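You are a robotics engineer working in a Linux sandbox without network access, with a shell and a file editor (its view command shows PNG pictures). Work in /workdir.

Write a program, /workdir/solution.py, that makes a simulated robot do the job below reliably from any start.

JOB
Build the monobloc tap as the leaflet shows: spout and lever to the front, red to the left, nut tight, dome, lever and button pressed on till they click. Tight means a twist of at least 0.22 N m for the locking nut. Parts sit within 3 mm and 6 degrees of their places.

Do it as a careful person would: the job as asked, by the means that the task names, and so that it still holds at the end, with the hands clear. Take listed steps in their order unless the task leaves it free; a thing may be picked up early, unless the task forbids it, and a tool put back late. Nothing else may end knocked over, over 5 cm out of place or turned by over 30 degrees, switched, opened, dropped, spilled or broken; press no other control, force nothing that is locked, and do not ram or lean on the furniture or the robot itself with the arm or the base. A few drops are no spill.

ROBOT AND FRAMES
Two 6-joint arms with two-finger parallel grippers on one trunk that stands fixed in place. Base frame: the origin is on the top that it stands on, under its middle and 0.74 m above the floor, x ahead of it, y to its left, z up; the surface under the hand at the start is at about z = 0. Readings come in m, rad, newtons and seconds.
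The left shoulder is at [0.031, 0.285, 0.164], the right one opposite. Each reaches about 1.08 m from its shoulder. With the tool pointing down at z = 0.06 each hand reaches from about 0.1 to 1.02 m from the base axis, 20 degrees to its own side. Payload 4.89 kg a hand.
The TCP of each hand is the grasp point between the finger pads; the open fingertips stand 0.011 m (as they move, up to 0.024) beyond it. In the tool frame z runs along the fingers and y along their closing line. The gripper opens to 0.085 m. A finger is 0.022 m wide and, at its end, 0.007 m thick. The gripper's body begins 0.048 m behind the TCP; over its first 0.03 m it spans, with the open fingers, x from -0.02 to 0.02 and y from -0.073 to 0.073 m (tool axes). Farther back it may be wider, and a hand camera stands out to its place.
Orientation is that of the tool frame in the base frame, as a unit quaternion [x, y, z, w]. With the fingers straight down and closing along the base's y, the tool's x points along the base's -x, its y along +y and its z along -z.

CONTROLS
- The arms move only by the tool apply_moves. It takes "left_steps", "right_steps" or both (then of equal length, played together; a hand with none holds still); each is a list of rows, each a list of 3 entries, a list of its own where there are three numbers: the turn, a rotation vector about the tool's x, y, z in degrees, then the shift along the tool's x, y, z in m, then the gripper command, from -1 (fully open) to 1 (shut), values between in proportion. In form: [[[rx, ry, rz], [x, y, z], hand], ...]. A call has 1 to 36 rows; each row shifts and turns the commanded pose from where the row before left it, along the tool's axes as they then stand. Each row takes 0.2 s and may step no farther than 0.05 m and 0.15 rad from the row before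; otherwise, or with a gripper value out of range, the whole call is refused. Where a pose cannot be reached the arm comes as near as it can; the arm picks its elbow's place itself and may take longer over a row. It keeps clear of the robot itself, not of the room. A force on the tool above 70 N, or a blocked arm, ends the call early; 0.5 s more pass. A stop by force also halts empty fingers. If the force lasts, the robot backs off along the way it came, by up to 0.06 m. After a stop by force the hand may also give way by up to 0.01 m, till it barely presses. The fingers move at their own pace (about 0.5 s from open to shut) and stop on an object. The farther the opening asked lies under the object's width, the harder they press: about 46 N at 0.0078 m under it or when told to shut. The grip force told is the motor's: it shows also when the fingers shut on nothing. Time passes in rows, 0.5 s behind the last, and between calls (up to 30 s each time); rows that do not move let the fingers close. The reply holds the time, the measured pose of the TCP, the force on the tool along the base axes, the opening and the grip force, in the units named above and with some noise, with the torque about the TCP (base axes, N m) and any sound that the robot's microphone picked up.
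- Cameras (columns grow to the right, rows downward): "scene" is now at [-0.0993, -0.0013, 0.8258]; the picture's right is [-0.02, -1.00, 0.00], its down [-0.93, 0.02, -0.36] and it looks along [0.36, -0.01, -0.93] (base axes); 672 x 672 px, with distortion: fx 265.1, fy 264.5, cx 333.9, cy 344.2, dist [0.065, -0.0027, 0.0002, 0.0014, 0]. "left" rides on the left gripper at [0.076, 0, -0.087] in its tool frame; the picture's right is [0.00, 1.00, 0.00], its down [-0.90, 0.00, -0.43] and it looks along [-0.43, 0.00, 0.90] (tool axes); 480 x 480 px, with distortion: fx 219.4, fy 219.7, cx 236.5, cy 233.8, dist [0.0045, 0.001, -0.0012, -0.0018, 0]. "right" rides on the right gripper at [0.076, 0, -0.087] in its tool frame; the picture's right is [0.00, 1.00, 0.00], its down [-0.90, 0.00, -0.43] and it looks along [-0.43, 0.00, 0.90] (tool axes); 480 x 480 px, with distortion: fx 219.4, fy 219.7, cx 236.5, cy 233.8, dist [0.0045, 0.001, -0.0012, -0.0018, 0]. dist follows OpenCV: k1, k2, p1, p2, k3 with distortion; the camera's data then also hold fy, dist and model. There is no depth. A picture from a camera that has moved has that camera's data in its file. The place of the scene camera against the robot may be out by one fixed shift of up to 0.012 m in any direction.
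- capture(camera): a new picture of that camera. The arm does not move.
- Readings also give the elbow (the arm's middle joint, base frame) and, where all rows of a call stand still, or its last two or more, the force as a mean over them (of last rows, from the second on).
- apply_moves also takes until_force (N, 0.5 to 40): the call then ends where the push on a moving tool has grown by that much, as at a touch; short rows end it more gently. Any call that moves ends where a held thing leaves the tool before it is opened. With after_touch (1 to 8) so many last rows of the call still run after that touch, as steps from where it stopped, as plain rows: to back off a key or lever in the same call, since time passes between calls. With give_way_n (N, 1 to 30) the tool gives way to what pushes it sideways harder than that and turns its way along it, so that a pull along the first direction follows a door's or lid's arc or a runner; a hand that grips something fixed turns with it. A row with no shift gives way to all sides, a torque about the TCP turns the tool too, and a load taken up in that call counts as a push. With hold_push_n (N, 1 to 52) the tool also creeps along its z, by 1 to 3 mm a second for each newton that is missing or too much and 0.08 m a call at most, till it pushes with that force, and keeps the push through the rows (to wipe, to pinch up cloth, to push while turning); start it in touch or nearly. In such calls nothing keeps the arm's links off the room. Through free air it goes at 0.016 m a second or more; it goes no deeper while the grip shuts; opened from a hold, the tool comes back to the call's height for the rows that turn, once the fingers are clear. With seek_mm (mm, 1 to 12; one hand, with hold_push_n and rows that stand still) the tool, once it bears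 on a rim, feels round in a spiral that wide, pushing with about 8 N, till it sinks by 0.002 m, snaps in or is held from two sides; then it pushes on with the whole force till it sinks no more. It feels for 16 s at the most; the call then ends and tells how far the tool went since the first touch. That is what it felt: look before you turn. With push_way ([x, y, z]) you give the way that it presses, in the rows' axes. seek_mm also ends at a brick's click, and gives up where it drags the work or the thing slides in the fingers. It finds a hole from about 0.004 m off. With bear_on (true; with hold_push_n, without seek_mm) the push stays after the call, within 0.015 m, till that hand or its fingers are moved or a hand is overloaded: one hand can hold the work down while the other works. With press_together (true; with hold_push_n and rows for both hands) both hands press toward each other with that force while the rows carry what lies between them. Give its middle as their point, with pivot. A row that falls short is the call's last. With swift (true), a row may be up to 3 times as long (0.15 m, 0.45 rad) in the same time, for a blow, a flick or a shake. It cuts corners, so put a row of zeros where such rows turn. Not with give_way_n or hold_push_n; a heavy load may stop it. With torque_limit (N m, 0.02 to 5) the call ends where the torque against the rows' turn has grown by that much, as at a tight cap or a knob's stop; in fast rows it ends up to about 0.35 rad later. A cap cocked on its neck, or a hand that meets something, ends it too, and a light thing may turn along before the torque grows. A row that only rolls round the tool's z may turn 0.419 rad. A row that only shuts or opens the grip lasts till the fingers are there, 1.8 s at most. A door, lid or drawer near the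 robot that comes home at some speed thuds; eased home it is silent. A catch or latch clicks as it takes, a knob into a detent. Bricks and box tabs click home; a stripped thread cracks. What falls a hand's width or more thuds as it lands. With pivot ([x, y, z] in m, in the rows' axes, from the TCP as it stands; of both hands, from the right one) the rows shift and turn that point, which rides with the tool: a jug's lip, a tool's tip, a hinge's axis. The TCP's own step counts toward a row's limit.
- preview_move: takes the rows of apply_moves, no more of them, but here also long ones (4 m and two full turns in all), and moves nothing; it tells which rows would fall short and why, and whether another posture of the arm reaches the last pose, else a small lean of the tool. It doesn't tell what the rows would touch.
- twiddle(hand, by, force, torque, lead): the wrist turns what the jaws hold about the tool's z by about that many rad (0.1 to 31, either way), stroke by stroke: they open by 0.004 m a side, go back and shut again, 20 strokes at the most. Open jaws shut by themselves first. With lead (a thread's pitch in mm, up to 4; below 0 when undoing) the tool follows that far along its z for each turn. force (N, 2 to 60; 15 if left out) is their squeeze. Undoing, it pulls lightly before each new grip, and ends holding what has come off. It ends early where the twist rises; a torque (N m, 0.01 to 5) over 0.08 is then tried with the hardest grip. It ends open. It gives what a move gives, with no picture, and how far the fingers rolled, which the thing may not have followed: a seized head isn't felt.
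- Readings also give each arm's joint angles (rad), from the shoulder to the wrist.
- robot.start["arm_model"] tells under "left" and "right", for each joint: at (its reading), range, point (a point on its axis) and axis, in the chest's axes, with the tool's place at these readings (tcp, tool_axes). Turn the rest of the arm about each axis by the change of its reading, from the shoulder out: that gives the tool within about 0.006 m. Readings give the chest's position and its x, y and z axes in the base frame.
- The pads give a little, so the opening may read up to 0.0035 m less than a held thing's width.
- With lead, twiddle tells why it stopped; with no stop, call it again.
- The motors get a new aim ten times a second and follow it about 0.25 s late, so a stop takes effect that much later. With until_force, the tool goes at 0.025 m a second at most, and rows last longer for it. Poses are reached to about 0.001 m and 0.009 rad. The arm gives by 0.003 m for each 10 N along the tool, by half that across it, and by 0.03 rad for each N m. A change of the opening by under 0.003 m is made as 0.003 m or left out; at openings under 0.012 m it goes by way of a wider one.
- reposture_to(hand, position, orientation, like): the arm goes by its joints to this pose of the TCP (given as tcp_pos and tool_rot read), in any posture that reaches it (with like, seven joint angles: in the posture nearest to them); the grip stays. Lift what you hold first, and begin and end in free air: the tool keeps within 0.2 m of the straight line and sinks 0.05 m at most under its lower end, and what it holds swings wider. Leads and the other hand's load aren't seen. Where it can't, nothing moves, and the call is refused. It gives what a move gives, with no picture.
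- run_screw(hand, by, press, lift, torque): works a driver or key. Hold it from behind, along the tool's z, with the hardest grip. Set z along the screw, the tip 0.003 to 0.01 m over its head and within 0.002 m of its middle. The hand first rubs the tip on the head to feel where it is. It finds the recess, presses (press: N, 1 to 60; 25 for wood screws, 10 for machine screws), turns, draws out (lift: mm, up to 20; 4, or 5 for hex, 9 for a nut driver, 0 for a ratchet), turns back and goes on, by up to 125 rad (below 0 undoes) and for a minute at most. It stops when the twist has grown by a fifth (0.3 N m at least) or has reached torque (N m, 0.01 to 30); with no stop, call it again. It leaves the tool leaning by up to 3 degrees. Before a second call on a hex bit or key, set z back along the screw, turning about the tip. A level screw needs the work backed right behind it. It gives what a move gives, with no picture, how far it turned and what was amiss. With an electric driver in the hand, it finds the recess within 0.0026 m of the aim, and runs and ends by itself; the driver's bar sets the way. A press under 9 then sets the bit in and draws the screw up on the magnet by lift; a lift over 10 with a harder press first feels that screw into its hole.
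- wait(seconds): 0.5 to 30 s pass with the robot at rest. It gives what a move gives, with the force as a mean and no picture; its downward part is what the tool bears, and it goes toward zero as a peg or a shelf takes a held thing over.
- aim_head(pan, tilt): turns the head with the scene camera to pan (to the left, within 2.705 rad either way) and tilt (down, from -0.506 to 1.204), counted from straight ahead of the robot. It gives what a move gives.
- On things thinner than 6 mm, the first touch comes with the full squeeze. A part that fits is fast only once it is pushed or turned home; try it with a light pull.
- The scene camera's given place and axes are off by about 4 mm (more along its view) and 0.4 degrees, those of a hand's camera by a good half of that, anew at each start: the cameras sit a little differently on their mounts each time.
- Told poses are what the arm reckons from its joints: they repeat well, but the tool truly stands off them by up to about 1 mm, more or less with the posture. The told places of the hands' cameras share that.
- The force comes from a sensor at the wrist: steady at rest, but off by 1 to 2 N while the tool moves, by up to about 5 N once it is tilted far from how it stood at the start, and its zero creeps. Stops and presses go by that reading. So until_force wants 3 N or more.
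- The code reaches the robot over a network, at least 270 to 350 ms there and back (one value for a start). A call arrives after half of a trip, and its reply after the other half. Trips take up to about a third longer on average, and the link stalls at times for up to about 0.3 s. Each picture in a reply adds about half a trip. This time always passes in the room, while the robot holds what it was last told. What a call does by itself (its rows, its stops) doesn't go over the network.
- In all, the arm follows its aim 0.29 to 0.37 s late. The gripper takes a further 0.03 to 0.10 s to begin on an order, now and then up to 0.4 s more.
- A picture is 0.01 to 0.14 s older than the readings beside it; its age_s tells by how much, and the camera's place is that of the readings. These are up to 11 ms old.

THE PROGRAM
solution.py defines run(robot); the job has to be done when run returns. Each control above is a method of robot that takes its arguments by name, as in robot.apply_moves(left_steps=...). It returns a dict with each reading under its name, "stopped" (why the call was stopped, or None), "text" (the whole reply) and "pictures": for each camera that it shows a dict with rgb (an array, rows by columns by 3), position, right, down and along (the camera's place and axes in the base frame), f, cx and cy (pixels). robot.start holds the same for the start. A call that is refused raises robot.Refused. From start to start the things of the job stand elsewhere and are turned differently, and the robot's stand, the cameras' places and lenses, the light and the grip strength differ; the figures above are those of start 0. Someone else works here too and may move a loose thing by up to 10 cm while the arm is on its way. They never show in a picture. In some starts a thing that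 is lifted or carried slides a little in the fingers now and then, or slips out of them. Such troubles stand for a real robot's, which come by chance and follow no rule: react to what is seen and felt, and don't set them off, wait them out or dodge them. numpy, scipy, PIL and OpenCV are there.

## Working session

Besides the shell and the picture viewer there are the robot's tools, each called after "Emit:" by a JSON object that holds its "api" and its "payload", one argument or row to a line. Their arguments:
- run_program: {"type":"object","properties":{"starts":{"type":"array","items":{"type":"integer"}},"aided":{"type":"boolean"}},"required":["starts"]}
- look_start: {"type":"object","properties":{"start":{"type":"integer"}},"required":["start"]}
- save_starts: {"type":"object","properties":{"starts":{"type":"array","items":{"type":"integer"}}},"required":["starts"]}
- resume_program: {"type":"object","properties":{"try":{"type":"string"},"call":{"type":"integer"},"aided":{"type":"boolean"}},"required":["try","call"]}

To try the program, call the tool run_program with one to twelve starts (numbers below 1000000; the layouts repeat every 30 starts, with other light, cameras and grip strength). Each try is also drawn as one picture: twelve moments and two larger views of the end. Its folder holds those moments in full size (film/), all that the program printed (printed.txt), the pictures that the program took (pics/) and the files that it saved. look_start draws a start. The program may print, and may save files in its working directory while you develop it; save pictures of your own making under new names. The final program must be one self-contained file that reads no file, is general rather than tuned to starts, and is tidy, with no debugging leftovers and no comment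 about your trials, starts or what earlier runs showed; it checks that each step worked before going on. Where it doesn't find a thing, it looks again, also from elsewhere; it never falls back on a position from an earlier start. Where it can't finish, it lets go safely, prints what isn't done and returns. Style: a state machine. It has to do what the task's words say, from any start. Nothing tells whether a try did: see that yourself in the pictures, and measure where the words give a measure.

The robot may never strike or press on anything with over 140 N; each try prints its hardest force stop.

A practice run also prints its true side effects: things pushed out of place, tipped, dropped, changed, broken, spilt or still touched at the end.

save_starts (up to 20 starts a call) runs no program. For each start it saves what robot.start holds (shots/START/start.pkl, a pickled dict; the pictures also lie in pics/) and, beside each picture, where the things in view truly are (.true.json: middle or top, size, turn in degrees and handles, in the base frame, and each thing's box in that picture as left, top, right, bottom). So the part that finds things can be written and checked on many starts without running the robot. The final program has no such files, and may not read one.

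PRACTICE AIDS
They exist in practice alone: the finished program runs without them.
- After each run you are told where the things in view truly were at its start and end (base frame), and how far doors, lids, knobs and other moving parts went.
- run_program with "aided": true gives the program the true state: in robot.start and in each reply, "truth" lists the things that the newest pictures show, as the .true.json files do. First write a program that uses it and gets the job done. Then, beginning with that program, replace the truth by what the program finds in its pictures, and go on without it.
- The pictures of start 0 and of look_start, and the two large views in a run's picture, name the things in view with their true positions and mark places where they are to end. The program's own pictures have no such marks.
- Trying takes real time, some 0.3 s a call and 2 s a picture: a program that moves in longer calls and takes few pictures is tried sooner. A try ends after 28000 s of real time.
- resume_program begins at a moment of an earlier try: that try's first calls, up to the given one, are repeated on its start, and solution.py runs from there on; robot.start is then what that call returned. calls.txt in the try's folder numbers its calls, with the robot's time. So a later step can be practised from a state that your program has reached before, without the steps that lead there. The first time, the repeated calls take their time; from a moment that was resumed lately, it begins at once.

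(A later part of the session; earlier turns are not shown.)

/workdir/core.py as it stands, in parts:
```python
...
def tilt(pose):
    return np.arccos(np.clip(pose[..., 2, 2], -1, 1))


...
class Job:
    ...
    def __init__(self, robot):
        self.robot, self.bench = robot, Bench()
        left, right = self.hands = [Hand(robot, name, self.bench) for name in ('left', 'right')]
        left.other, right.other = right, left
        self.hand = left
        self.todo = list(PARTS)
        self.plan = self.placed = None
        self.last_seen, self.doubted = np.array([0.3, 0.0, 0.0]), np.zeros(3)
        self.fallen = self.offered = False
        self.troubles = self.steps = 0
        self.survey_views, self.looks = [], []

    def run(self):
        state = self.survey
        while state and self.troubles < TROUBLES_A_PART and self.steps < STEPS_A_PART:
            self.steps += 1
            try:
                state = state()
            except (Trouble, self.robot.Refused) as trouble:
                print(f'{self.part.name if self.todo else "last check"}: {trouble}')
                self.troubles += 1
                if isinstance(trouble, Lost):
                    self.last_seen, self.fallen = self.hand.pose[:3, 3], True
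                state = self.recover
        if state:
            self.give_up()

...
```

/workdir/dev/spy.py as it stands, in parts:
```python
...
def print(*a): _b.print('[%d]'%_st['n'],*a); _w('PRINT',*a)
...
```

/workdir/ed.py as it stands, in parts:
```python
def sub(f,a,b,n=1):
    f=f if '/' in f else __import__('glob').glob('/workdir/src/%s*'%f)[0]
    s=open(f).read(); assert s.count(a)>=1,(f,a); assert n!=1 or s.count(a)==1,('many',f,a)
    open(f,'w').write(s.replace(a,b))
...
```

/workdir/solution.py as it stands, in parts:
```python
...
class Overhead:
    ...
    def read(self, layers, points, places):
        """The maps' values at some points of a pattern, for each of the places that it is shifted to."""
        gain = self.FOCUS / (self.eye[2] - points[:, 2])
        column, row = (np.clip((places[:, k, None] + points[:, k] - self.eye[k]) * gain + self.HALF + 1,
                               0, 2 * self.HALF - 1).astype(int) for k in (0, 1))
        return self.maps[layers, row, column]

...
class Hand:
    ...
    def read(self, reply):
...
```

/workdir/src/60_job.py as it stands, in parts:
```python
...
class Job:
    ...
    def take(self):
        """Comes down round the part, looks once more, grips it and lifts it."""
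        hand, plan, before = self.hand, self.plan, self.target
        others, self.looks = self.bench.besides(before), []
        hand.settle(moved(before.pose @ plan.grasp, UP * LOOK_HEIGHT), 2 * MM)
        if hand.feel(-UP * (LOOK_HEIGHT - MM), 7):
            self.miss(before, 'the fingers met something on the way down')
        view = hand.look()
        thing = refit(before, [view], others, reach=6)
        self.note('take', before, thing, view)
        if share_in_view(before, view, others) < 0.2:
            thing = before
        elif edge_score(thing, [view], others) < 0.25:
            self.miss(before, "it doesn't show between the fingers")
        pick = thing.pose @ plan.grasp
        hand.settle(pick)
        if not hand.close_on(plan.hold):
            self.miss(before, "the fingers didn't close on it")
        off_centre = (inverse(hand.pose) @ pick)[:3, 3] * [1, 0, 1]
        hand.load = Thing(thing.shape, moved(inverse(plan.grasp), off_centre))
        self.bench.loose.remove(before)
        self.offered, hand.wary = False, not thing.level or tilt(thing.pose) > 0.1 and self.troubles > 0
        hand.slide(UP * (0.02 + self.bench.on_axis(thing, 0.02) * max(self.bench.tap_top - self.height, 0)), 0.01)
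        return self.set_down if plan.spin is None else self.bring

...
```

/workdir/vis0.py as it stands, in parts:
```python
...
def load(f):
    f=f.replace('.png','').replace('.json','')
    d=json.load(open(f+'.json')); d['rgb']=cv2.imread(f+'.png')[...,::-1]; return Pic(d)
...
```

```bash
cd /workdir && cat ed.py build.py dev/spy.py dev/spoutdrop.py dev/rescan.py
```

```text
def sub(f,a,b,n=1):
    f=f if '/' in f else __import__('glob').glob('/workdir/src/%s*'%f)[0]
    s=open(f).read(); assert s.count(a)>=1,(f,a); assert n!=1 or s.count(a)==1,('many',f,a)
    open(f,'w').write(s.replace(a,b))
def between(f,a,b,new):
    f=f if '/' in f else __import__('glob').glob('/workdir/src/%s*'%f)[0]
    s=open(f).read(); i=s.index(a); j=s.index(b,i) if b else len(s); open(f,'w').write(s[:i]+new+s[j:])
import glob,sys,re
parts=[open(f).read() for f in sorted(glob.glob('/workdir/src/*.py'))]
txt=''.join(parts).rstrip()+'\n'
open('/workdir/core.py','w').write(txt)
if len(sys.argv)==1:   # final build: no note hooks
    txt=txt.replace("    def note(self, *a):\n        pass\n\n","")
    txt=''.join(l for l in txt.splitlines(True) if not l.lstrip().startswith('self.note('))
    assert 'note(' not in txt
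for f in sys.argv[1:]: txt+='\n\n'+open(f).read()
open('/workdir/solution.py','w').write(txt)
import builtins as _b, time as _t, pickle as _pk, traceback as _tb
_SH={'chrome base ring':BASE_RING,'bearing ring':BEARING_RING,'swivel spout':SPOUT,'tap cartridge':CARTRIDGE,'locking nut':NUT,'chrome dome':DOME,'tap lever':LEVER,'red and blue button':BUTTON,'spout rest':REST,'mixer tap carton':CARTON,'leaflet':LEAFLET,'block':BLOCK}
_NM={v:k for k,v in _SH.items()}
_CAP=750
_log=open('log.txt','w'); _ev=[]; _st={'n':0,'pic':0,'t':0,'truth':[]}
def _w(*a): _b.print(*a,file=_log,flush=True)
def print(*a): _b.print('[%d]'%_st['n'],*a); _w('PRINT',*a)
def _f(x):
    if isinstance(x,Thing): return '%s(%s y%.1f t%.1f m%.2f%s)'%(_NM[x.shape].split()[-1] if x.shape is not BASE_RING else 'base',' '.join('%.1f'%v for v in x.middle/MM),heading(x.pose)/DEG,tilt(x.pose)/DEG,x.merit,'' if x.level else ' L')
    if isinstance(x,View): return 'pic%d'%x.n
    if isinstance(x,(float,np.floating)): return '%.4f'%x
    if isinstance(x,np.ndarray) and x.ndim==1: return '['+' '.join('%.4f'%v for v in x)+']'
    if isinstance(x,(list,tuple)): return '['+' '.join(map(_f,x))+']'
    return str(x)
def _p(x):
    if isinstance(x,Thing): return ('thing',_NM[x.shape],x.pose,x.level,x.merit)
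    if isinstance(x,View): return ('view',x.n,x.pose,x.op)
    if isinstance(x,(list,tuple)): return [_p(y) for y in x]
    return x
def _truth(shape): return ' '.join('TRUE(%s y%.0f t%.0f)'%(' '.join('%.0f'%(v/MM) for v in t['centre']),wrap(t['yaw']+90,360),t.get('tilt',0)) for t in _st['truth'] if _SH.get(t['name']) is shape)
class _Spy:
    def __init__(s,r): s.r=r; s.start=r.start; s.Refused=r.Refused
    def __getattr__(s,k):
        def call(**kw):
            _st['n']+=1
            if _st['n']>_CAP: raise SystemError('call cap')
            try: o=getattr(s.r,k)(**kw)
            except s.Refused as e: _w('  #%d %s REFUSED %s'%(_st['n'],k,e)); raise
            if k=='capture':
                _st['pic']+=1
                if 'truth' in o: _st['truth']=o['truth']
            elif k!='preview_move':
                h=kw.get('hand') or ('left' if 'left_steps' in kw else 'right'); rows=kw.get(h+'_steps',[])
                _w('  #%d t%.0f %s %s%d %s -> %s F%s T%s w%.1f %s %s'%(_st['n'],o['time_s'],'' if k=='apply_moves' else k,h[0],len(rows),{a:b for a,b in kw.items() if 'steps' not in a and a not in('hand','push_way')} or '',
                   ' '.join('%.1f'%(v/MM) for v in o[h+'_tcp_pos']),np.round(o[h+'_force'],1).tolist(),np.round(o[h+'_wrist_torque'],2).tolist(),o[h+'_gripper_width']/MM,o.get('heard') or '',(o.get('stopped') or '')[:90]))
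            return o
        return call
def _note(self,label,*a):
    _w(label.upper(),*map(_f,a),_truth(self.part.shape) if self.todo else '')
    _ev.append((label,self.part.name if self.todo else '',_st['pic'],_p(a),_p(list(self.bench)),self.hand.pose,self.hand.mount,_st['truth']))
    _pk.dump(_ev,open('events.pkl','wb'))
Job.note=_note
_look=Hand.look
def _lk(self):
    v=_look(self); v.n=_st['pic']; v.op=self.width; return v
Hand.look=_lk
_scan=Job.scan
def _sc(self,views):
    t=_t.process_time(); _scan(self,views); self.note('scan',views,self.bench.loose,round(_t.process_time()-t,1))
Job.scan=_sc
def _wrap(name):
    f=getattr(Job,name)
    def g(self):
        _w('== %s %s #%d cpu%.0f'%(name,self.part.name if self.todo else '',_st['n'],_t.process_time())); return f(self)
    setattr(Job,name,g)
for _n in 'survey calibrate locate approach take set_down bring insert screw examine press recover finish give_up align uncover adopt take_off hand_over'.split():
    if hasattr(Job,_n): _wrap(_n)
def run(robot):
    try: Job(_Spy(robot)).run()
    except Exception: _w(_tb.format_exc()); raise
# practice only: rings let go right over the tap, the spout let go three times; ends after the upper ring
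_CAP=800
_bring=Job.bring; _insert=Job.insert; _dropped=[]
def _rng(self): return np.random.default_rng(int(abs(self.robot.start['left_tcp_pos'][0]*1e6+self.robot.start['pictures']['scene']['f']*1e3))+len(_dropped))
def _slipping(self):
    h=self.hand
    if self.part.name!='spout' or _dropped.count('spout')>=3: return _bring(self)
    _dropped.append('spout'); rng=_rng(self)
    path=h.route(self.tool_at(self.bench.tap_top+0.02))
    if path is None: return _bring(self)
    k=int(rng.integers(max(len(path)//3,1),len(path)+1)); h.follow(path[:k]); h.load=None; h.grip(min(h.width+.012,.085))
    _w('DROPPED',self.part.name,'%d/%d'%(k,len(path)),_f(h.pose[:3,3]))
    raise Lost('let go on purpose')
def _inserting(self):
    h=self.hand
    if 'ring' not in self.part.name or self.part.name in _dropped: return _insert(self)
    _dropped.append(self.part.name); h.slide(-UP*_rng(self).uniform(0.0,.018)); h.load=None; h.grip(min(h.width+.008,.085))
    _w('DROPPED',self.part.name,_f(h.pose[:3,3]))
    raise Lost('let go on purpose')
Job.bring,Job.insert=_slipping,_inserting
_np=Job.next_part
def _next(self):
    s=_np(self)
    return self.finish if self.part.name=='cartridge' else s
Job.next_part=_next
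from dv import *
names=[p.name for p in PARTS]
run,part=sys.argv[1],sys.argv[2]; E_=Ev(run); P=PARTS[names.index(part)]
def f(x): return '(%s y%.0f t%.0f m%.2f)'%(' '.join('%.0f'%v for v in x.middle/MM),heading(x.pose)/DEG,tilt(x.pose)/DEG,x.merit)
lo,hi=int(sys.argv[3]),int(sys.argv[4])
for e in E_.get('scan',range(lo,hi+1)):
    if e['part']!=part: continue
    job=fakejob(e,'l'); b=job.bench; old=[o for o in b.loose if o.shape is P.shape]; b.loose=[o for o in b.loose if o.shape is not P.shape]
    t0=time.time(); b.scan(e['a'][0],job.todo,P)
    print(e['pic'],len(e['a'][0]),'old',*map(f,old),'new',*[f(o) for o in b.loose if o.shape is P.shape],'TRUE',*['(%s y%.0f t%.0f)'%(' '.join('%.0f'%(v/MM) for v in t['centre']),wrap(t['yaw']+90,360),t.get('tilt',0)) for t in trues(e,P.shape)],'%.1fs'%(time.time()-t0),flush=True)
```

```bash
cd /workdir && ls dev runs | head -150; cat sm.py; cat py
```

```text
dev:
btnflip.py
bundle.py
collect.py
colstat.py
drop.py
fitunder.py
flip.py
flippics.py
mkset.py
rescan.py
ringflip.py
ringpics.py
ringprof.py
slip.py
spoutdrop.py
spy.py
stats.py
tfalse.py
thand.py
tmeet.py
todd.py
tplan.py
tsearch.py
tspout.py
tspout2.py
ttake.py

runs:
002_start1
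004_start4
005_start4
006_start4
007_start5
008_start20
009_start0
010_start8
011_start8
012_start8
013_start8
014_start8
015_start0
015_start1
015_start10
015_start3
016_start0
016_start1
016_start3
017_start10
017_start12
017_start15
017_start18
017_start21
017_start27
017_start29
017_start5
018_start0
018_start1
019_start1
019_start4
020_start0
020_start1
020_start2
020_start3
020_start5
020_start6
021_start37
021_start38
021_start39
021_start41
022_start12
022_start7
023_start100
023_start101
023_start102
023_start103
023_start104
023_start105
023_start106
023_start107
024_start19
024_start7
025_start22
025_start24
025_start26
025_start9
026_start11
026_start13
026_start14
026_start16
026_start26
027_start13
027_start16
027_start17
027_start23
027_start25
027_start28
028_start10
028_start11
028_start16
028_start17
028_start2
028_start21
import sys,re
# sm.py run from to: states, takes, sets, prints only
f,a,b=sys.argv[1],int(sys.argv[2]),int(sys.argv[3]); n=0; st=cur=""
for l in open('runs/%s/log.txt'%f):
    m=re.search(r'#(\d+)',l[:60])
    if m: n=int(m.group(1))
    if n>b: break
    if n<a: continue
    if l.startswith('=='): st=l.split()[1]; cur=' '.join(l.split('#')[0].split()[2:]); continue
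    if l.startswith('SCAN'):
        key={'ring':'base' if cur.startswith('base') else 'ring'}.get(cur.split()[-1] if cur else '',cur.split()[-1] if cur else '')
        if st=='approach' and '-a' not in sys.argv: continue
        print('#%d %s'%(n,st),re.match(r'SCAN (\[.*?\])',l).group(1),*re.findall(key+r'\(.*?\)',l),*re.findall(r'TRUE\(.*?\)',l))
    elif l.startswith('TAKE'): print('#%d TAKE'%n,*re.findall(r'\w+\(.*?\)',l)[1:])
    elif l.startswith('INSPECT'):
        T=re.findall(r'\w+\(.*?\)',l); print('#%d %s'%(n,st),l.split()[1],T[0],*([T[1],'SLID'] if ' True' in l else []),*T[2:])
    elif re.match('PRINT|DROP|EXAM|Trace',l) or 'thud' in l or 'blocked' in l: print('#%d'%n,l.strip()[:170])
#!/bin/bash
cd /workdir; PYTHONPATH=/workdir:$PYTHONPATH exec python3 "$@"
```

```bash
cd /workdir && python3 - <<'E'
from ed import *
sub('60',"        self.offered, hand.wary = False, not thing.level or tilt(thing.pose) > 0.1 and self.troubles > 0\n","        self.offered = False\n")
sub('60',"""            self.steps += 1
            try:
""","""            self.steps += 1
            for hand in self.hands:
                hand.wary = self.troubles > 0
            try:
""")
E
python3 build.py dev/spy.py dev/spoutdrop.py && python3 -m pyflakes core.py 2>/dev/null | head; (timeout 500 ./py dev/rescan.py 028_start10 spout 0 200 2>&1 | tail -25)
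```

```text
45 1 old (219 62 25 y155 t19 m0.56) new (220 62 27 y156 t19 m0.55) TRUE (222 64 28 y157 t19) 4.5s
47 2 old (216 63 29 y155 t20 m0.34) new (220 62 27 y155 t19 m0.47) TRUE (222 64 28 y157 t19) 8.9s
48 1 old (221 65 28 y157 t20 m0.54) new (221 65 27 y157 t19 m0.54) TRUE (222 64 28 y157 t19) 3.0s
50 1 old (189 107 22 y72 t94 m0.45) new (184 107 19 y72 t90 m0.47) TRUE (183 108 19 y164 t90) 3.7s
52 2 old (182 109 22 y73 t96 m0.38) new (182 109 22 y73 t96 m0.38) TRUE (183 108 19 y164 t90) 7.5s
53 1 old (183 110 26 y73 t99 m0.52) new (181 109 22 y75 t93 m0.53) TRUE (183 108 19 y164 t90) 2.6s
55 1 old (180 110 19 y75 t90 m0.50) new (181 110 19 y75 t90 m0.50) TRUE (182 108 19 y165 t90) 3.6s
57 2 old (180 109 18 y75 t92 m0.51) new (183 116 19 y76 t90 m0.31) TRUE (182 108 19 y165 t90) 7.0s
58 1 old (179 110 19 y75 t93 m0.52) new (183 110 19 y77 t90 m0.42) TRUE (182 108 19 y165 t90) 2.4s
61 1 old (220 30 26 y56 t19 m0.57) new (220 30 27 y57 t19 m0.54) TRUE (221 28 28 y59 t19) 3.7s
62 1 old (220 31 26 y57 t19 m0.46) new (221 31 27 y57 t19 m0.51) TRUE (221 28 28 y59 t19) 3.7s
64 2 old (222 30 27 y59 t19 m0.55) new (222 29 27 y59 t19 m0.56) TRUE (221 28 28 y59 t19) 7.8s
65 1 old (222 29 28 y59 t20 m0.58) new (222 29 27 y59 t19 m0.56) TRUE (221 28 28 y59 t19) 3.5s
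67 1 old (210 138 31 y-99 t164 m0.31) new (211 146 28 y64 t167 m0.32) TRUE (203 158 19 y135 t90) 3.4s
69 2 old (197 161 22 y45 t93 m0.33) new (199 160 19 y43 t90 m0.40) TRUE (203 158 19 y135 t90) 7.0s
70 1 old (200 158 19 y45 t89 m0.47) new (202 161 19 y45 t90 m0.45) TRUE (203 158 19 y135 t90) 2.2s
73 1 old (219 30 27 y57 t18 m0.59) new (219 30 27 y57 t19 m0.57) TRUE (219 30 28 y57 t19) 3.6s
74 1 old (217 33 26 y55 t19 m0.46) new (218 33 27 y55 t19 m0.48) TRUE (219 30 28 y57 t19) 3.3s
76 2 old (219 31 27 y57 t19 m0.55) new (219 31 27 y57 t19 m0.58) TRUE (219 30 28 y57 t19) 7.2s
77 1 old (220 31 29 y57 t20 m0.58) new (219 31 27 y57 t19 m0.58) TRUE (219 30 28 y57 t19) 3.4s
82 1 old (218 62 52 y-31 t5 m0.51) new (220 57 27 y-29 t19 m0.48) TRUE (220 60 28 y-30 t19) 3.5s
83 1 old (223 56 30 y-29 t21 m0.45) new (221 58 27 y-29 t19 m0.49) TRUE (220 60 28 y-30 t19) 3.2s
85 2 old (222 62 27 y-32 t19 m0.55) new (222 62 27 y-32 t19 m0.53) TRUE (220 60 28 y-30 t19) 7.0s
86 1 old (222 59 26 y-30 t19 m0.61) new (222 59 27 y-30 t19 m0.60) TRUE (220 60 28 y-30 t19) 3.5s
91 1 old (217 57 53 y31 t5 m0.57) new (220 61 27 y29 t19 m0.57) TRUE (219 59 28 y30 t19) 3.4s
```

```bash
cd /workdir && (timeout 500 ./py dev/rescan.py 028_start16 "lower bearing ring" 0 200 2>&1 | tail -15); (timeout 300 ./py dev/rescan.py 028_start2 "lower bearing ring" 0 200 2>&1 | tail -15)
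```

```text
25 1 old (178 -5 4 y-1 t0 m0.71) (235 296 4 y-1 t0 m0.52) new (178 -5 4 y-0 t0 m0.71) TRUE (179 -6 4 y-153 t0) (235 295 4 y20 t0) 1.1s
26 1 old (128 11 4 y-0 t0 m0.68) (235 295 4 y-0 t0 m0.53) new (128 11 4 y-0 t0 m0.68) (235 295 4 y-0 t0 m0.52) TRUE (129 11 4 y-153 t0) (235 295 4 y20 t0) 1.2s
28 2 old (128 11 4 y-0 t0 m0.70) (235 295 4 y-0 t0 m0.53) new (128 11 4 y-0 t0 m0.70) (-8 -37 25 y91 t90 m0.41) TRUE (129 11 4 y-153 t0) (235 295 4 y20 t0) 2.0s
29 1 old (128 11 4 y-0 t0 m0.69) (235 295 4 y-0 t0 m0.53) new (128 11 4 y0 t0 m0.69) TRUE (129 11 4 y-153 t0) (235 295 4 y20 t0) 1.0s
33 2 old (235 295 4 y-0 t0 m0.71) new (235 295 4 y-0 t0 m0.71) TRUE (330 -84 127 y-57 t14) (235 295 4 y20 t0) 1.7s
34 1 old (235 295 4 y-0 t0 m0.77) new (235 295 4 y-0 t0 m0.77) TRUE (330 -84 127 y-57 t14) (235 295 4 y20 t0) 0.7s
37 1 old (309 211 4 y-0 t0 m0.77) new (309 211 4 y-0 t0 m0.77) TRUE (330 -84 127 y-57 t14) (310 211 4 y-10 t0) 0.7s
38 1 old (309 211 4 y-0 t0 m0.71) new (309 211 4 y-0 t0 m0.71) TRUE (330 -84 127 y-57 t14) (310 211 4 y-10 t0) 0.9s
40 2 old (309 211 4 y-0 t0 m0.71) new (309 211 4 y-0 t0 m0.71) TRUE (330 -84 127 y-57 t14) (310 211 4 y-10 t0) 1.7s
41 1 old (310 211 4 y-0 t0 m0.68) new (310 211 4 y0 t0 m0.68) TRUE (330 -84 127 y-57 t14) (310 211 4 y-10 t0) 0.8s
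16 1 old (246 205 4 y0 t0 m0.69) (100 147 4 y0 t0 m0.59) new (246 205 4 y0 t0 m0.69) (100 147 4 y0 t0 m0.59) TRUE (100 147 4 y56 t0) (247 204 4 y-6 t0) 0.9s
20 2 old (99 148 4 y0 t0 m0.72) new (99 148 4 y0 t0 m0.72) TRUE (100 147 4 y56 t0) (380 -35 52 y-20 t0) 1.7s
21 1 old (99 148 4 y0 t0 m0.68) new (99 148 4 y0 t0 m0.68) TRUE (100 147 4 y56 t0) (380 -35 52 y-20 t0) 0.9s
```

Emit:
{"api": "run_program", "payload": {
  "starts": [16,11,17,2,10,21],
  "aided": true
}}

```text
start 16: the program ran to its end; ended at 921 s after 376 calls; force stops 0; side effects: none; picture: runs/029_start16/film.png
truly, at the start (base frame, m): chrome base ring middle [0.343, 0.158, 0.005], turned -114.0 degrees; bearing ring middle [0.179, -0.006, 0.004], turned 117.0 degrees; bearing ring middle [0.235, 0.295, 0.004], turned -70.0 degrees; swivel spout middle [0.319, -0.248, 0.056], turned -112.0 degrees; tap cartridge middle [0.41, -0.072, 0.033], turned 9.0 degrees; locking nut middle [0.254, 0.091, 0.013], turned 130.0 degrees; chrome dome middle [0.429, 0.317, 0.018], turned -35.0 degrees; tap lever middle [0.431, -0.405, 0.018], turned 10.0 degrees; red and blue button middle [0.296, -0.382, 0.005], turned -88.0 degrees; leaflet middle [0.582, -0.123, 0.133], turned -89.0 degrees; spout rest middle [0.319, -0.248, 0.031], turned -112.0 degrees
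truly, at the end (base frame, m): chrome base ring middle [0.33, -0.085, 0.043], turned -158.0 degrees; bearing ring middle [0.33, -0.085, 0.052], turned 120.0 degrees; bearing ring middle [0.33, -0.085, 0.11], turned -34.0 degrees; swivel spout middle [0.253, -0.08, 0.102], turned -94.0 degrees; tap cartridge middle [0.41, -0.072, 0.033], turned 9.0 degrees; locking nut middle [0.254, 0.091, 0.013], turned 130.0 degrees; chrome dome middle [0.429, 0.317, 0.018], turned -35.0 degrees; tap lever middle [0.431, -0.405, 0.018], turned 10.0 degrees; red and blue button middle [0.296, -0.382, 0.005], turned -88.0 degrees; mixer tap carton middle [0.605, -0.515, 0.035], turned -93.0 degrees
[47] base ring: let go on purpose
[66] base ring: it slipped out of the fingers
[83] base ring: the fingers didn't close on it
[95] base ring: it doesn't show between the fingers
[135] lower bearing ring: let go on purpose
[185] spout: let go on purpose
[239] spout: let go on purpose
[258] spout: let go on purpose
[314] upper bearing ring: let go on purpose
[376] The tap is built.

start 11: the program ran to its end; ended at 829 s after 335 calls; force stops 0; side effects: none; picture: runs/029_start11/film.png
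truly, at the start (base frame, m): chrome base ring middle [0.271, 0.116, 0.005], turned -101.0 degrees; bearing ring middle [0.187, 0.19, 0.004], turned -20.0 degrees; bearing ring middle [0.225, 0.305, 0.004], turned 14.0 degrees; swivel spout middle [0.248, -0.232, 0.056], turned -113.0 degrees; tap cartridge middle [0.221, -0.047, 0.033], turned -31.0 degrees; locking nut middle [0.309, 0.198, 0.013], turned -92.0 degrees; chrome dome middle [0.383, 0.329, 0.018], turned 44.0 degrees; tap lever middle [0.366, -0.382, 0.018], turned -5.0 degrees; red and blue button middle [0.256, -0.346, 0.005], turned -116.0 degrees; leaflet middle [0.585, -0.063, 0.133], turned -99.0 degrees
truly, at the end (base frame, m): chrome base ring middle [0.33, -0.085, 0.043], turned -169.0 degrees; bearing ring middle [0.33, -0.085, 0.052], turned -23.0 degrees; bearing ring middle [0.33, -0.085, 0.11], turned -36.0 degrees; swivel spout middle [0.253, -0.085, 0.102], turned -90.0 degrees; tap cartridge middle [0.211, -0.004, 0.033], turned -74.0 degrees; locking nut middle [0.309, 0.198, 0.013], turned -92.0 degrees; chrome dome middle [0.383, 0.329, 0.018], turned 44.0 degrees; tap lever middle [0.366, -0.384, 0.018], turned -5.0 degrees; red and blue button middle [0.256, -0.346, 0.005], turned -116.0 degrees; mixer tap carton middle [0.605, -0.515, 0.035], turned -93.0 degrees
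[39] base ring: let go on purpose
[78] lower bearing ring: let go on purpose
[108] spout: let go on purpose
[170] spout: let go on purpose
[188] spout: let go on purpose
[306] upper bearing ring: let go on purpose
[335] The tap is built.

start 17: the program ran to its end; ended at 726 s after 325 calls; force stops 0; side effects: mx spout was dropped, not set down; picture: runs/029_start17/film.png
truly, at the start (base frame, m): chrome base ring middle [0.192, 0.084, 0.005], turned -126.0 degrees; bearing ring middle [0.182, 0.344, 0.004], turned -15.0 degrees; bearing ring middle [0.39, 0.275, 0.004], turned 55.0 degrees; swivel spout middle [0.359, -0.229, 0.056], turned -98.0 degrees; tap cartridge middle [0.508, -0.048, 0.033], turned -155.0 degrees; locking nut middle [0.472, 0.151, 0.013], turned 40.0 degrees; chrome dome middle [0.533, 0.312, 0.018], turned -142.0 degrees; tap lever middle [0.397, -0.393, 0.018], turned -101.0 degrees; red and blue button middle [0.298, -0.335, 0.005], turned -95.0 degrees; leaflet middle [0.651, -0.08, 0.133], turned -90.0 degrees; spout rest middle [0.359, -0.229, 0.031], turned -98.0 degrees
truly, at the end (base frame, m): chrome base ring middle [0.38, -0.035, 0.043], turned -97.0 degrees; bearing ring middle [0.38, -0.035, 0.11], turned -49.0 degrees; bearing ring middle [0.38, -0.035, 0.052], turned 34.0 degrees; swivel spout middle [0.303, -0.033, 0.102], turned -92.0 degrees; tap cartridge middle [0.508, -0.048, 0.033], turned -155.0 degrees; locking nut middle [0.472, 0.151, 0.013], turned 40.0 degrees; chrome dome middle [0.533, 0.312, 0.018], turned -142.0 degrees; tap lever middle [0.397, -0.393, 0.018], turned -101.0 degrees; red and blue button middle [0.298, -0.335, 0.005], turned -95.0 degrees
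[38] base ring: let go on purpose
[64] lower bearing ring: let go on purpose
[111] spout: let go on purpose
[154] spout: let go on purpose
[222] spout: let go on purpose
[314] upper bearing ring: let go on purpose
[325] The tap is built.

start 2: the program ran to its end; ended at 736 s after 309 calls; force stops 0; side effects: mx spout was dropped, not set down; picture: runs/029_start2/film.png
truly, at the start (base frame, m): chrome base ring middle [0.282, -0.044, 0.005], turned 94.0 degrees; bearing ring middle [0.1, 0.147, 0.004], turned -34.0 degrees; bearing ring middle [0.247, 0.204, 0.004], turned -96.0 degrees; swivel spout middle [0.363, -0.212, 0.056], turned -66.0 degrees; tap cartridge middle [0.533, 0.249, 0.033], turned -82.0 degrees; locking nut middle [0.332, 0.185, 0.013], turned -21.0 degrees; chrome dome middle [0.489, 0.337, 0.018], turned -46.0 degrees; tap lever middle [0.416, -0.411, 0.018], turned -44.0 degrees; red and blue button middle [0.198, -0.281, 0.005], turned -106.0 degrees; leaflet middle [0.629, -0.053, 0.133], turned -95.0 degrees; spout rest middle [0.363, -0.212, 0.031], turned -66.0 degrees
truly, at the end (base frame, m): chrome base ring middle [0.38, -0.035, 0.043], turned 137.0 degrees; bearing ring middle [0.38, -0.035, 0.11], turned -13.0 degrees; bearing ring middle [0.38, -0.035, 0.052], turned -88.0 degrees; swivel spout middle [0.303, -0.035, 0.102], turned -90.0 degrees; tap cartridge middle [0.533, 0.249, 0.033], turned -82.0 degrees; locking nut middle [0.332, 0.185, 0.013], turned -21.0 degrees; chrome dome middle [0.489, 0.337, 0.018], turned -46.0 degrees; tap lever middle [0.416, -0.411, 0.018], turned -44.0 degrees; red and blue button middle [0.198, -0.281, 0.005], turned -106.0 degrees; mixer tap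 carton middle [0.655, -0.465, 0.035], turned -93.0 degrees
[37] base ring: let go on purpose
[44] base ring: no hand can take it where it lies
[68] lower bearing ring: let go on purpose
[90] spout: let go on purpose
[156] spout: let go on purpose
[175] spout: let go on purpose
[197] spout: it slipped out of the fingers
[220] spout: it slipped out of the fingers
[281] upper bearing ring: let go on purpose
[309] The tap is built.

start 10: the program ran to its end; ended at 1008 s after 399 calls; force stops 0; side effects: mx cartridge on the floor; mx spout was dropped, not set down; picture: runs/029_start10/film.png
truly, at the start (base frame, m): chrome base ring middle [0.282, 0.087, 0.005], turned -151.0 degrees; bearing ring middle [0.243, 0.525, 0.004], turned 129.0 degrees; bearing ring middle [0.476, 0.249, 0.004], turned -128.0 degrees; swivel spout middle [0.334, -0.091, 0.056], turned -91.0 degrees; tap cartridge middle [0.186, 0.04, 0.033], turned 7.0 degrees; locking nut middle [0.379, 0.278, 0.013], turned -127.0 degrees; chrome dome middle [0.514, 0.335, 0.018], turned -93.0 degrees; tap lever middle [0.405, -0.18, 0.018], turned -97.0 degrees; red and blue button middle [0.443, -0.259, 0.005], turned -173.0 degrees; leaflet middle [0.658, 0.031, 0.133], turned -88.0 degrees; mixer tap carton middle [0.655, -0.365, 0.035], turned -93.0 degrees; spout rest middle [0.333, -0.091, 0.031], turned -91.0 degrees
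truly, at the end (base frame, m): chrome base ring middle [0.38, 0.065, 0.043], turned -178.0 degrees; bearing ring middle [0.38, 0.065, 0.11], turned -5.0 degrees; bearing ring middle [0.38, 0.065, 0.052], turned -159.0 degrees; swivel spout middle [0.303, 0.066, 0.102], turned -91.0 degrees; locking nut middle [0.379, 0.278, 0.013], turned -127.0 degrees; chrome dome middle [0.514, 0.335, 0.018], turned -93.0 degrees; tap lever middle [0.405, -0.18, 0.018], turned -97.0 degrees; red and blue button middle [0.443, -0.259, 0.005], turned -173.0 degrees; hood switch module middle [0.32, -0.829, 0.02], turned -88.0 degrees
[39] base ring: let go on purpose
[131] lower bearing ring: let go on purpose
[182] spout: let go on purpose
[234] spout: let go on purpose
[270] spout: let go on purpose
[342] upper bearing ring: let go on purpose
[399] The tap is built.

start 21: the program ran to its end; ended at 724 s after 296 calls; force stops 0; side effects: none; picture: runs/029_start21/film.png
truly, at the start (base frame, m): chrome base ring middle [0.121, 0.231, 0.005], turned 31.0 degrees; bearing ring middle [0.174, -0.085, 0.004], turned -76.0 degrees; bearing ring middle [0.143, 0.023, 0.004], turned -157.0 degrees; swivel spout middle [0.285, -0.198, 0.056], turned -102.0 degrees; tap cartridge middle [0.237, 0.199, 0.033], turned 15.0 degrees; locking nut middle [0.324, 0.273, 0.013], turned -84.0 degrees; chrome dome middle [0.229, 0.344, 0.018], turned -179.0 degrees; tap lever middle [0.335, -0.349, 0.018], turned 88.0 degrees; red and blue button middle [0.194, -0.332, 0.005], turned -28.0 degrees; leaflet middle [0.528, 0.016, 0.133], turned -89.0 degrees
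truly, at the end (base frame, m): chrome base ring middle [0.28, -0.035, 0.043], turned 69.0 degrees; bearing ring middle [0.28, -0.035, 0.052], turned -75.0 degrees; bearing ring middle [0.28, -0.035, 0.11], turned -134.0 degrees; swivel spout middle [0.213, -0.073, 0.102], turned -60.0 degrees; tap cartridge middle [0.237, 0.199, 0.033], turned 15.0 degrees; locking nut middle [0.324, 0.273, 0.013], turned -84.0 degrees; tap lever middle [0.335, -0.369, 0.016], turned -22.0 degrees; red and blue button middle [0.194, -0.332, 0.005], turned -28.0 degrees; mixer tap carton middle [0.561, -0.466, 0.035], turned -94.0 degrees
[51] base ring: let go on purpose
[97] lower bearing ring: let go on purpose
[124] spout: it slipped out of the fingers
[142] spout: let go on purpose
[182] spout: let go on purpose
[199] spout: it slipped out of the fingers
[285] upper bearing ring: let go on purpose
[296] The tap is built.
```

```bash
cd /workdir; python3 - <<'E'
import pickle
ev=pickle.load(open('/workdir/runs/029_start10/events.pkl','rb'))
last=None
for e in ev:
    t=[x for x in e[7] if 'cartridge' in x['name']]
    cur=[ [round(v,3) for v in x['centre']] for x in t]
    if cur and cur!=last: print(e[0],e[1],e[2],cur,[round(x.get('tilt',0)) for x in t]); last=cur
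E
grep -n "thud\|DROPPED" runs/029_start10/log.txt | cut -c1-200
```

```text
calibrated base ring 7 [[0.186, 0.04, 0.033]] [0]
scan spout 53 [[0.18, 0.044, 0.033]] [0]
scan spout 79 [[-1.088, -0.105, -0.722]] [90]
scan spout 81 [[-1.109, -0.117, -0.722]] [90]
38:DROPPED base ring [0.3799 0.0656 0.1665]
148:DROPPED lower bearing ring [0.3797 0.0662 0.1673]
211:  #182 t462  r2  -> 346.1 -46.0 169.5 F[-0.3, 0.0, -0.1] T[-0.01, -0.06, 0.0] w32.8 thud 
212:DROPPED spout 7/12 [0.3461 -0.0460 0.1695]
262:  #234 t603  l2  -> 338.7 131.0 188.8 F[-0.2, 0.3, 0.8] T[-0.04, -0.06, -0.01] w32.8 thud 
263:DROPPED spout 47/55 [0.3387 0.1310 0.1888]
306:  #270 t691  l2  -> 289.8 95.5 193.5 F[0.4, 0.9, 0.0] T[-0.11, 0.04, 0.04] w32.8 thud 
307:DROPPED spout 17/22 [0.2898 0.0955 0.1935]
310:  #271 t692  l2  -> 289.8 95.7 240.6 F[0.6, 0.7, 0.3] T[-0.11, 0.05, 0.02] w32.8 thud 
393:DROPPED upper bearing ring [0.3790 0.0661 0.1709]
```

View /workdir/runs/029_start10/film.png

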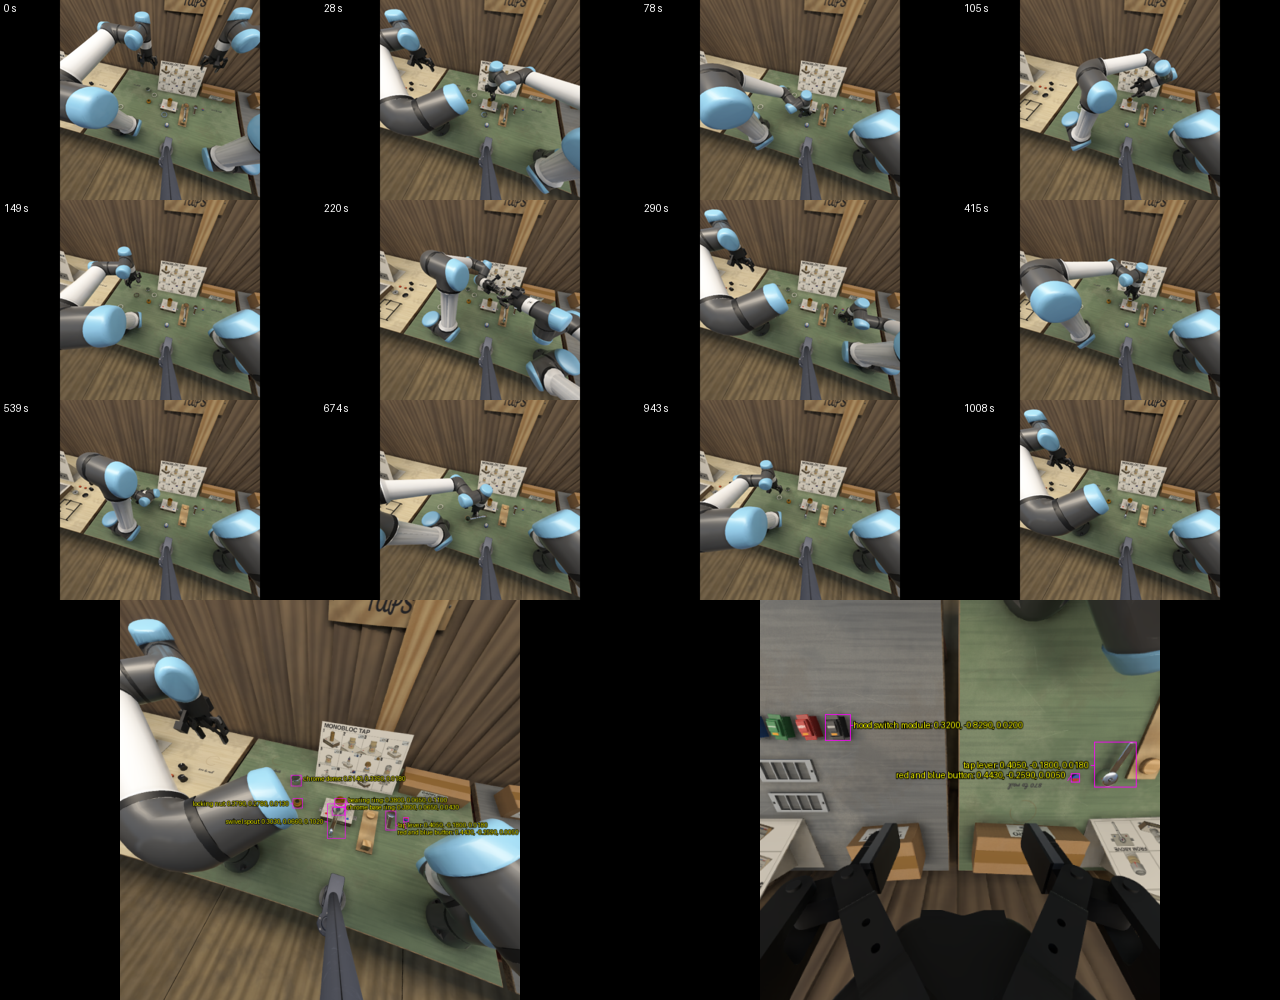

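```bash
cd /workdir && rm -rf src_bak_029 && cp -r src src_bak_029 && python3 build.py dev/spy.py && python3 -c "import ast;ast.parse(open('solution.py').read())" && echo ok
```

```text
ok
```

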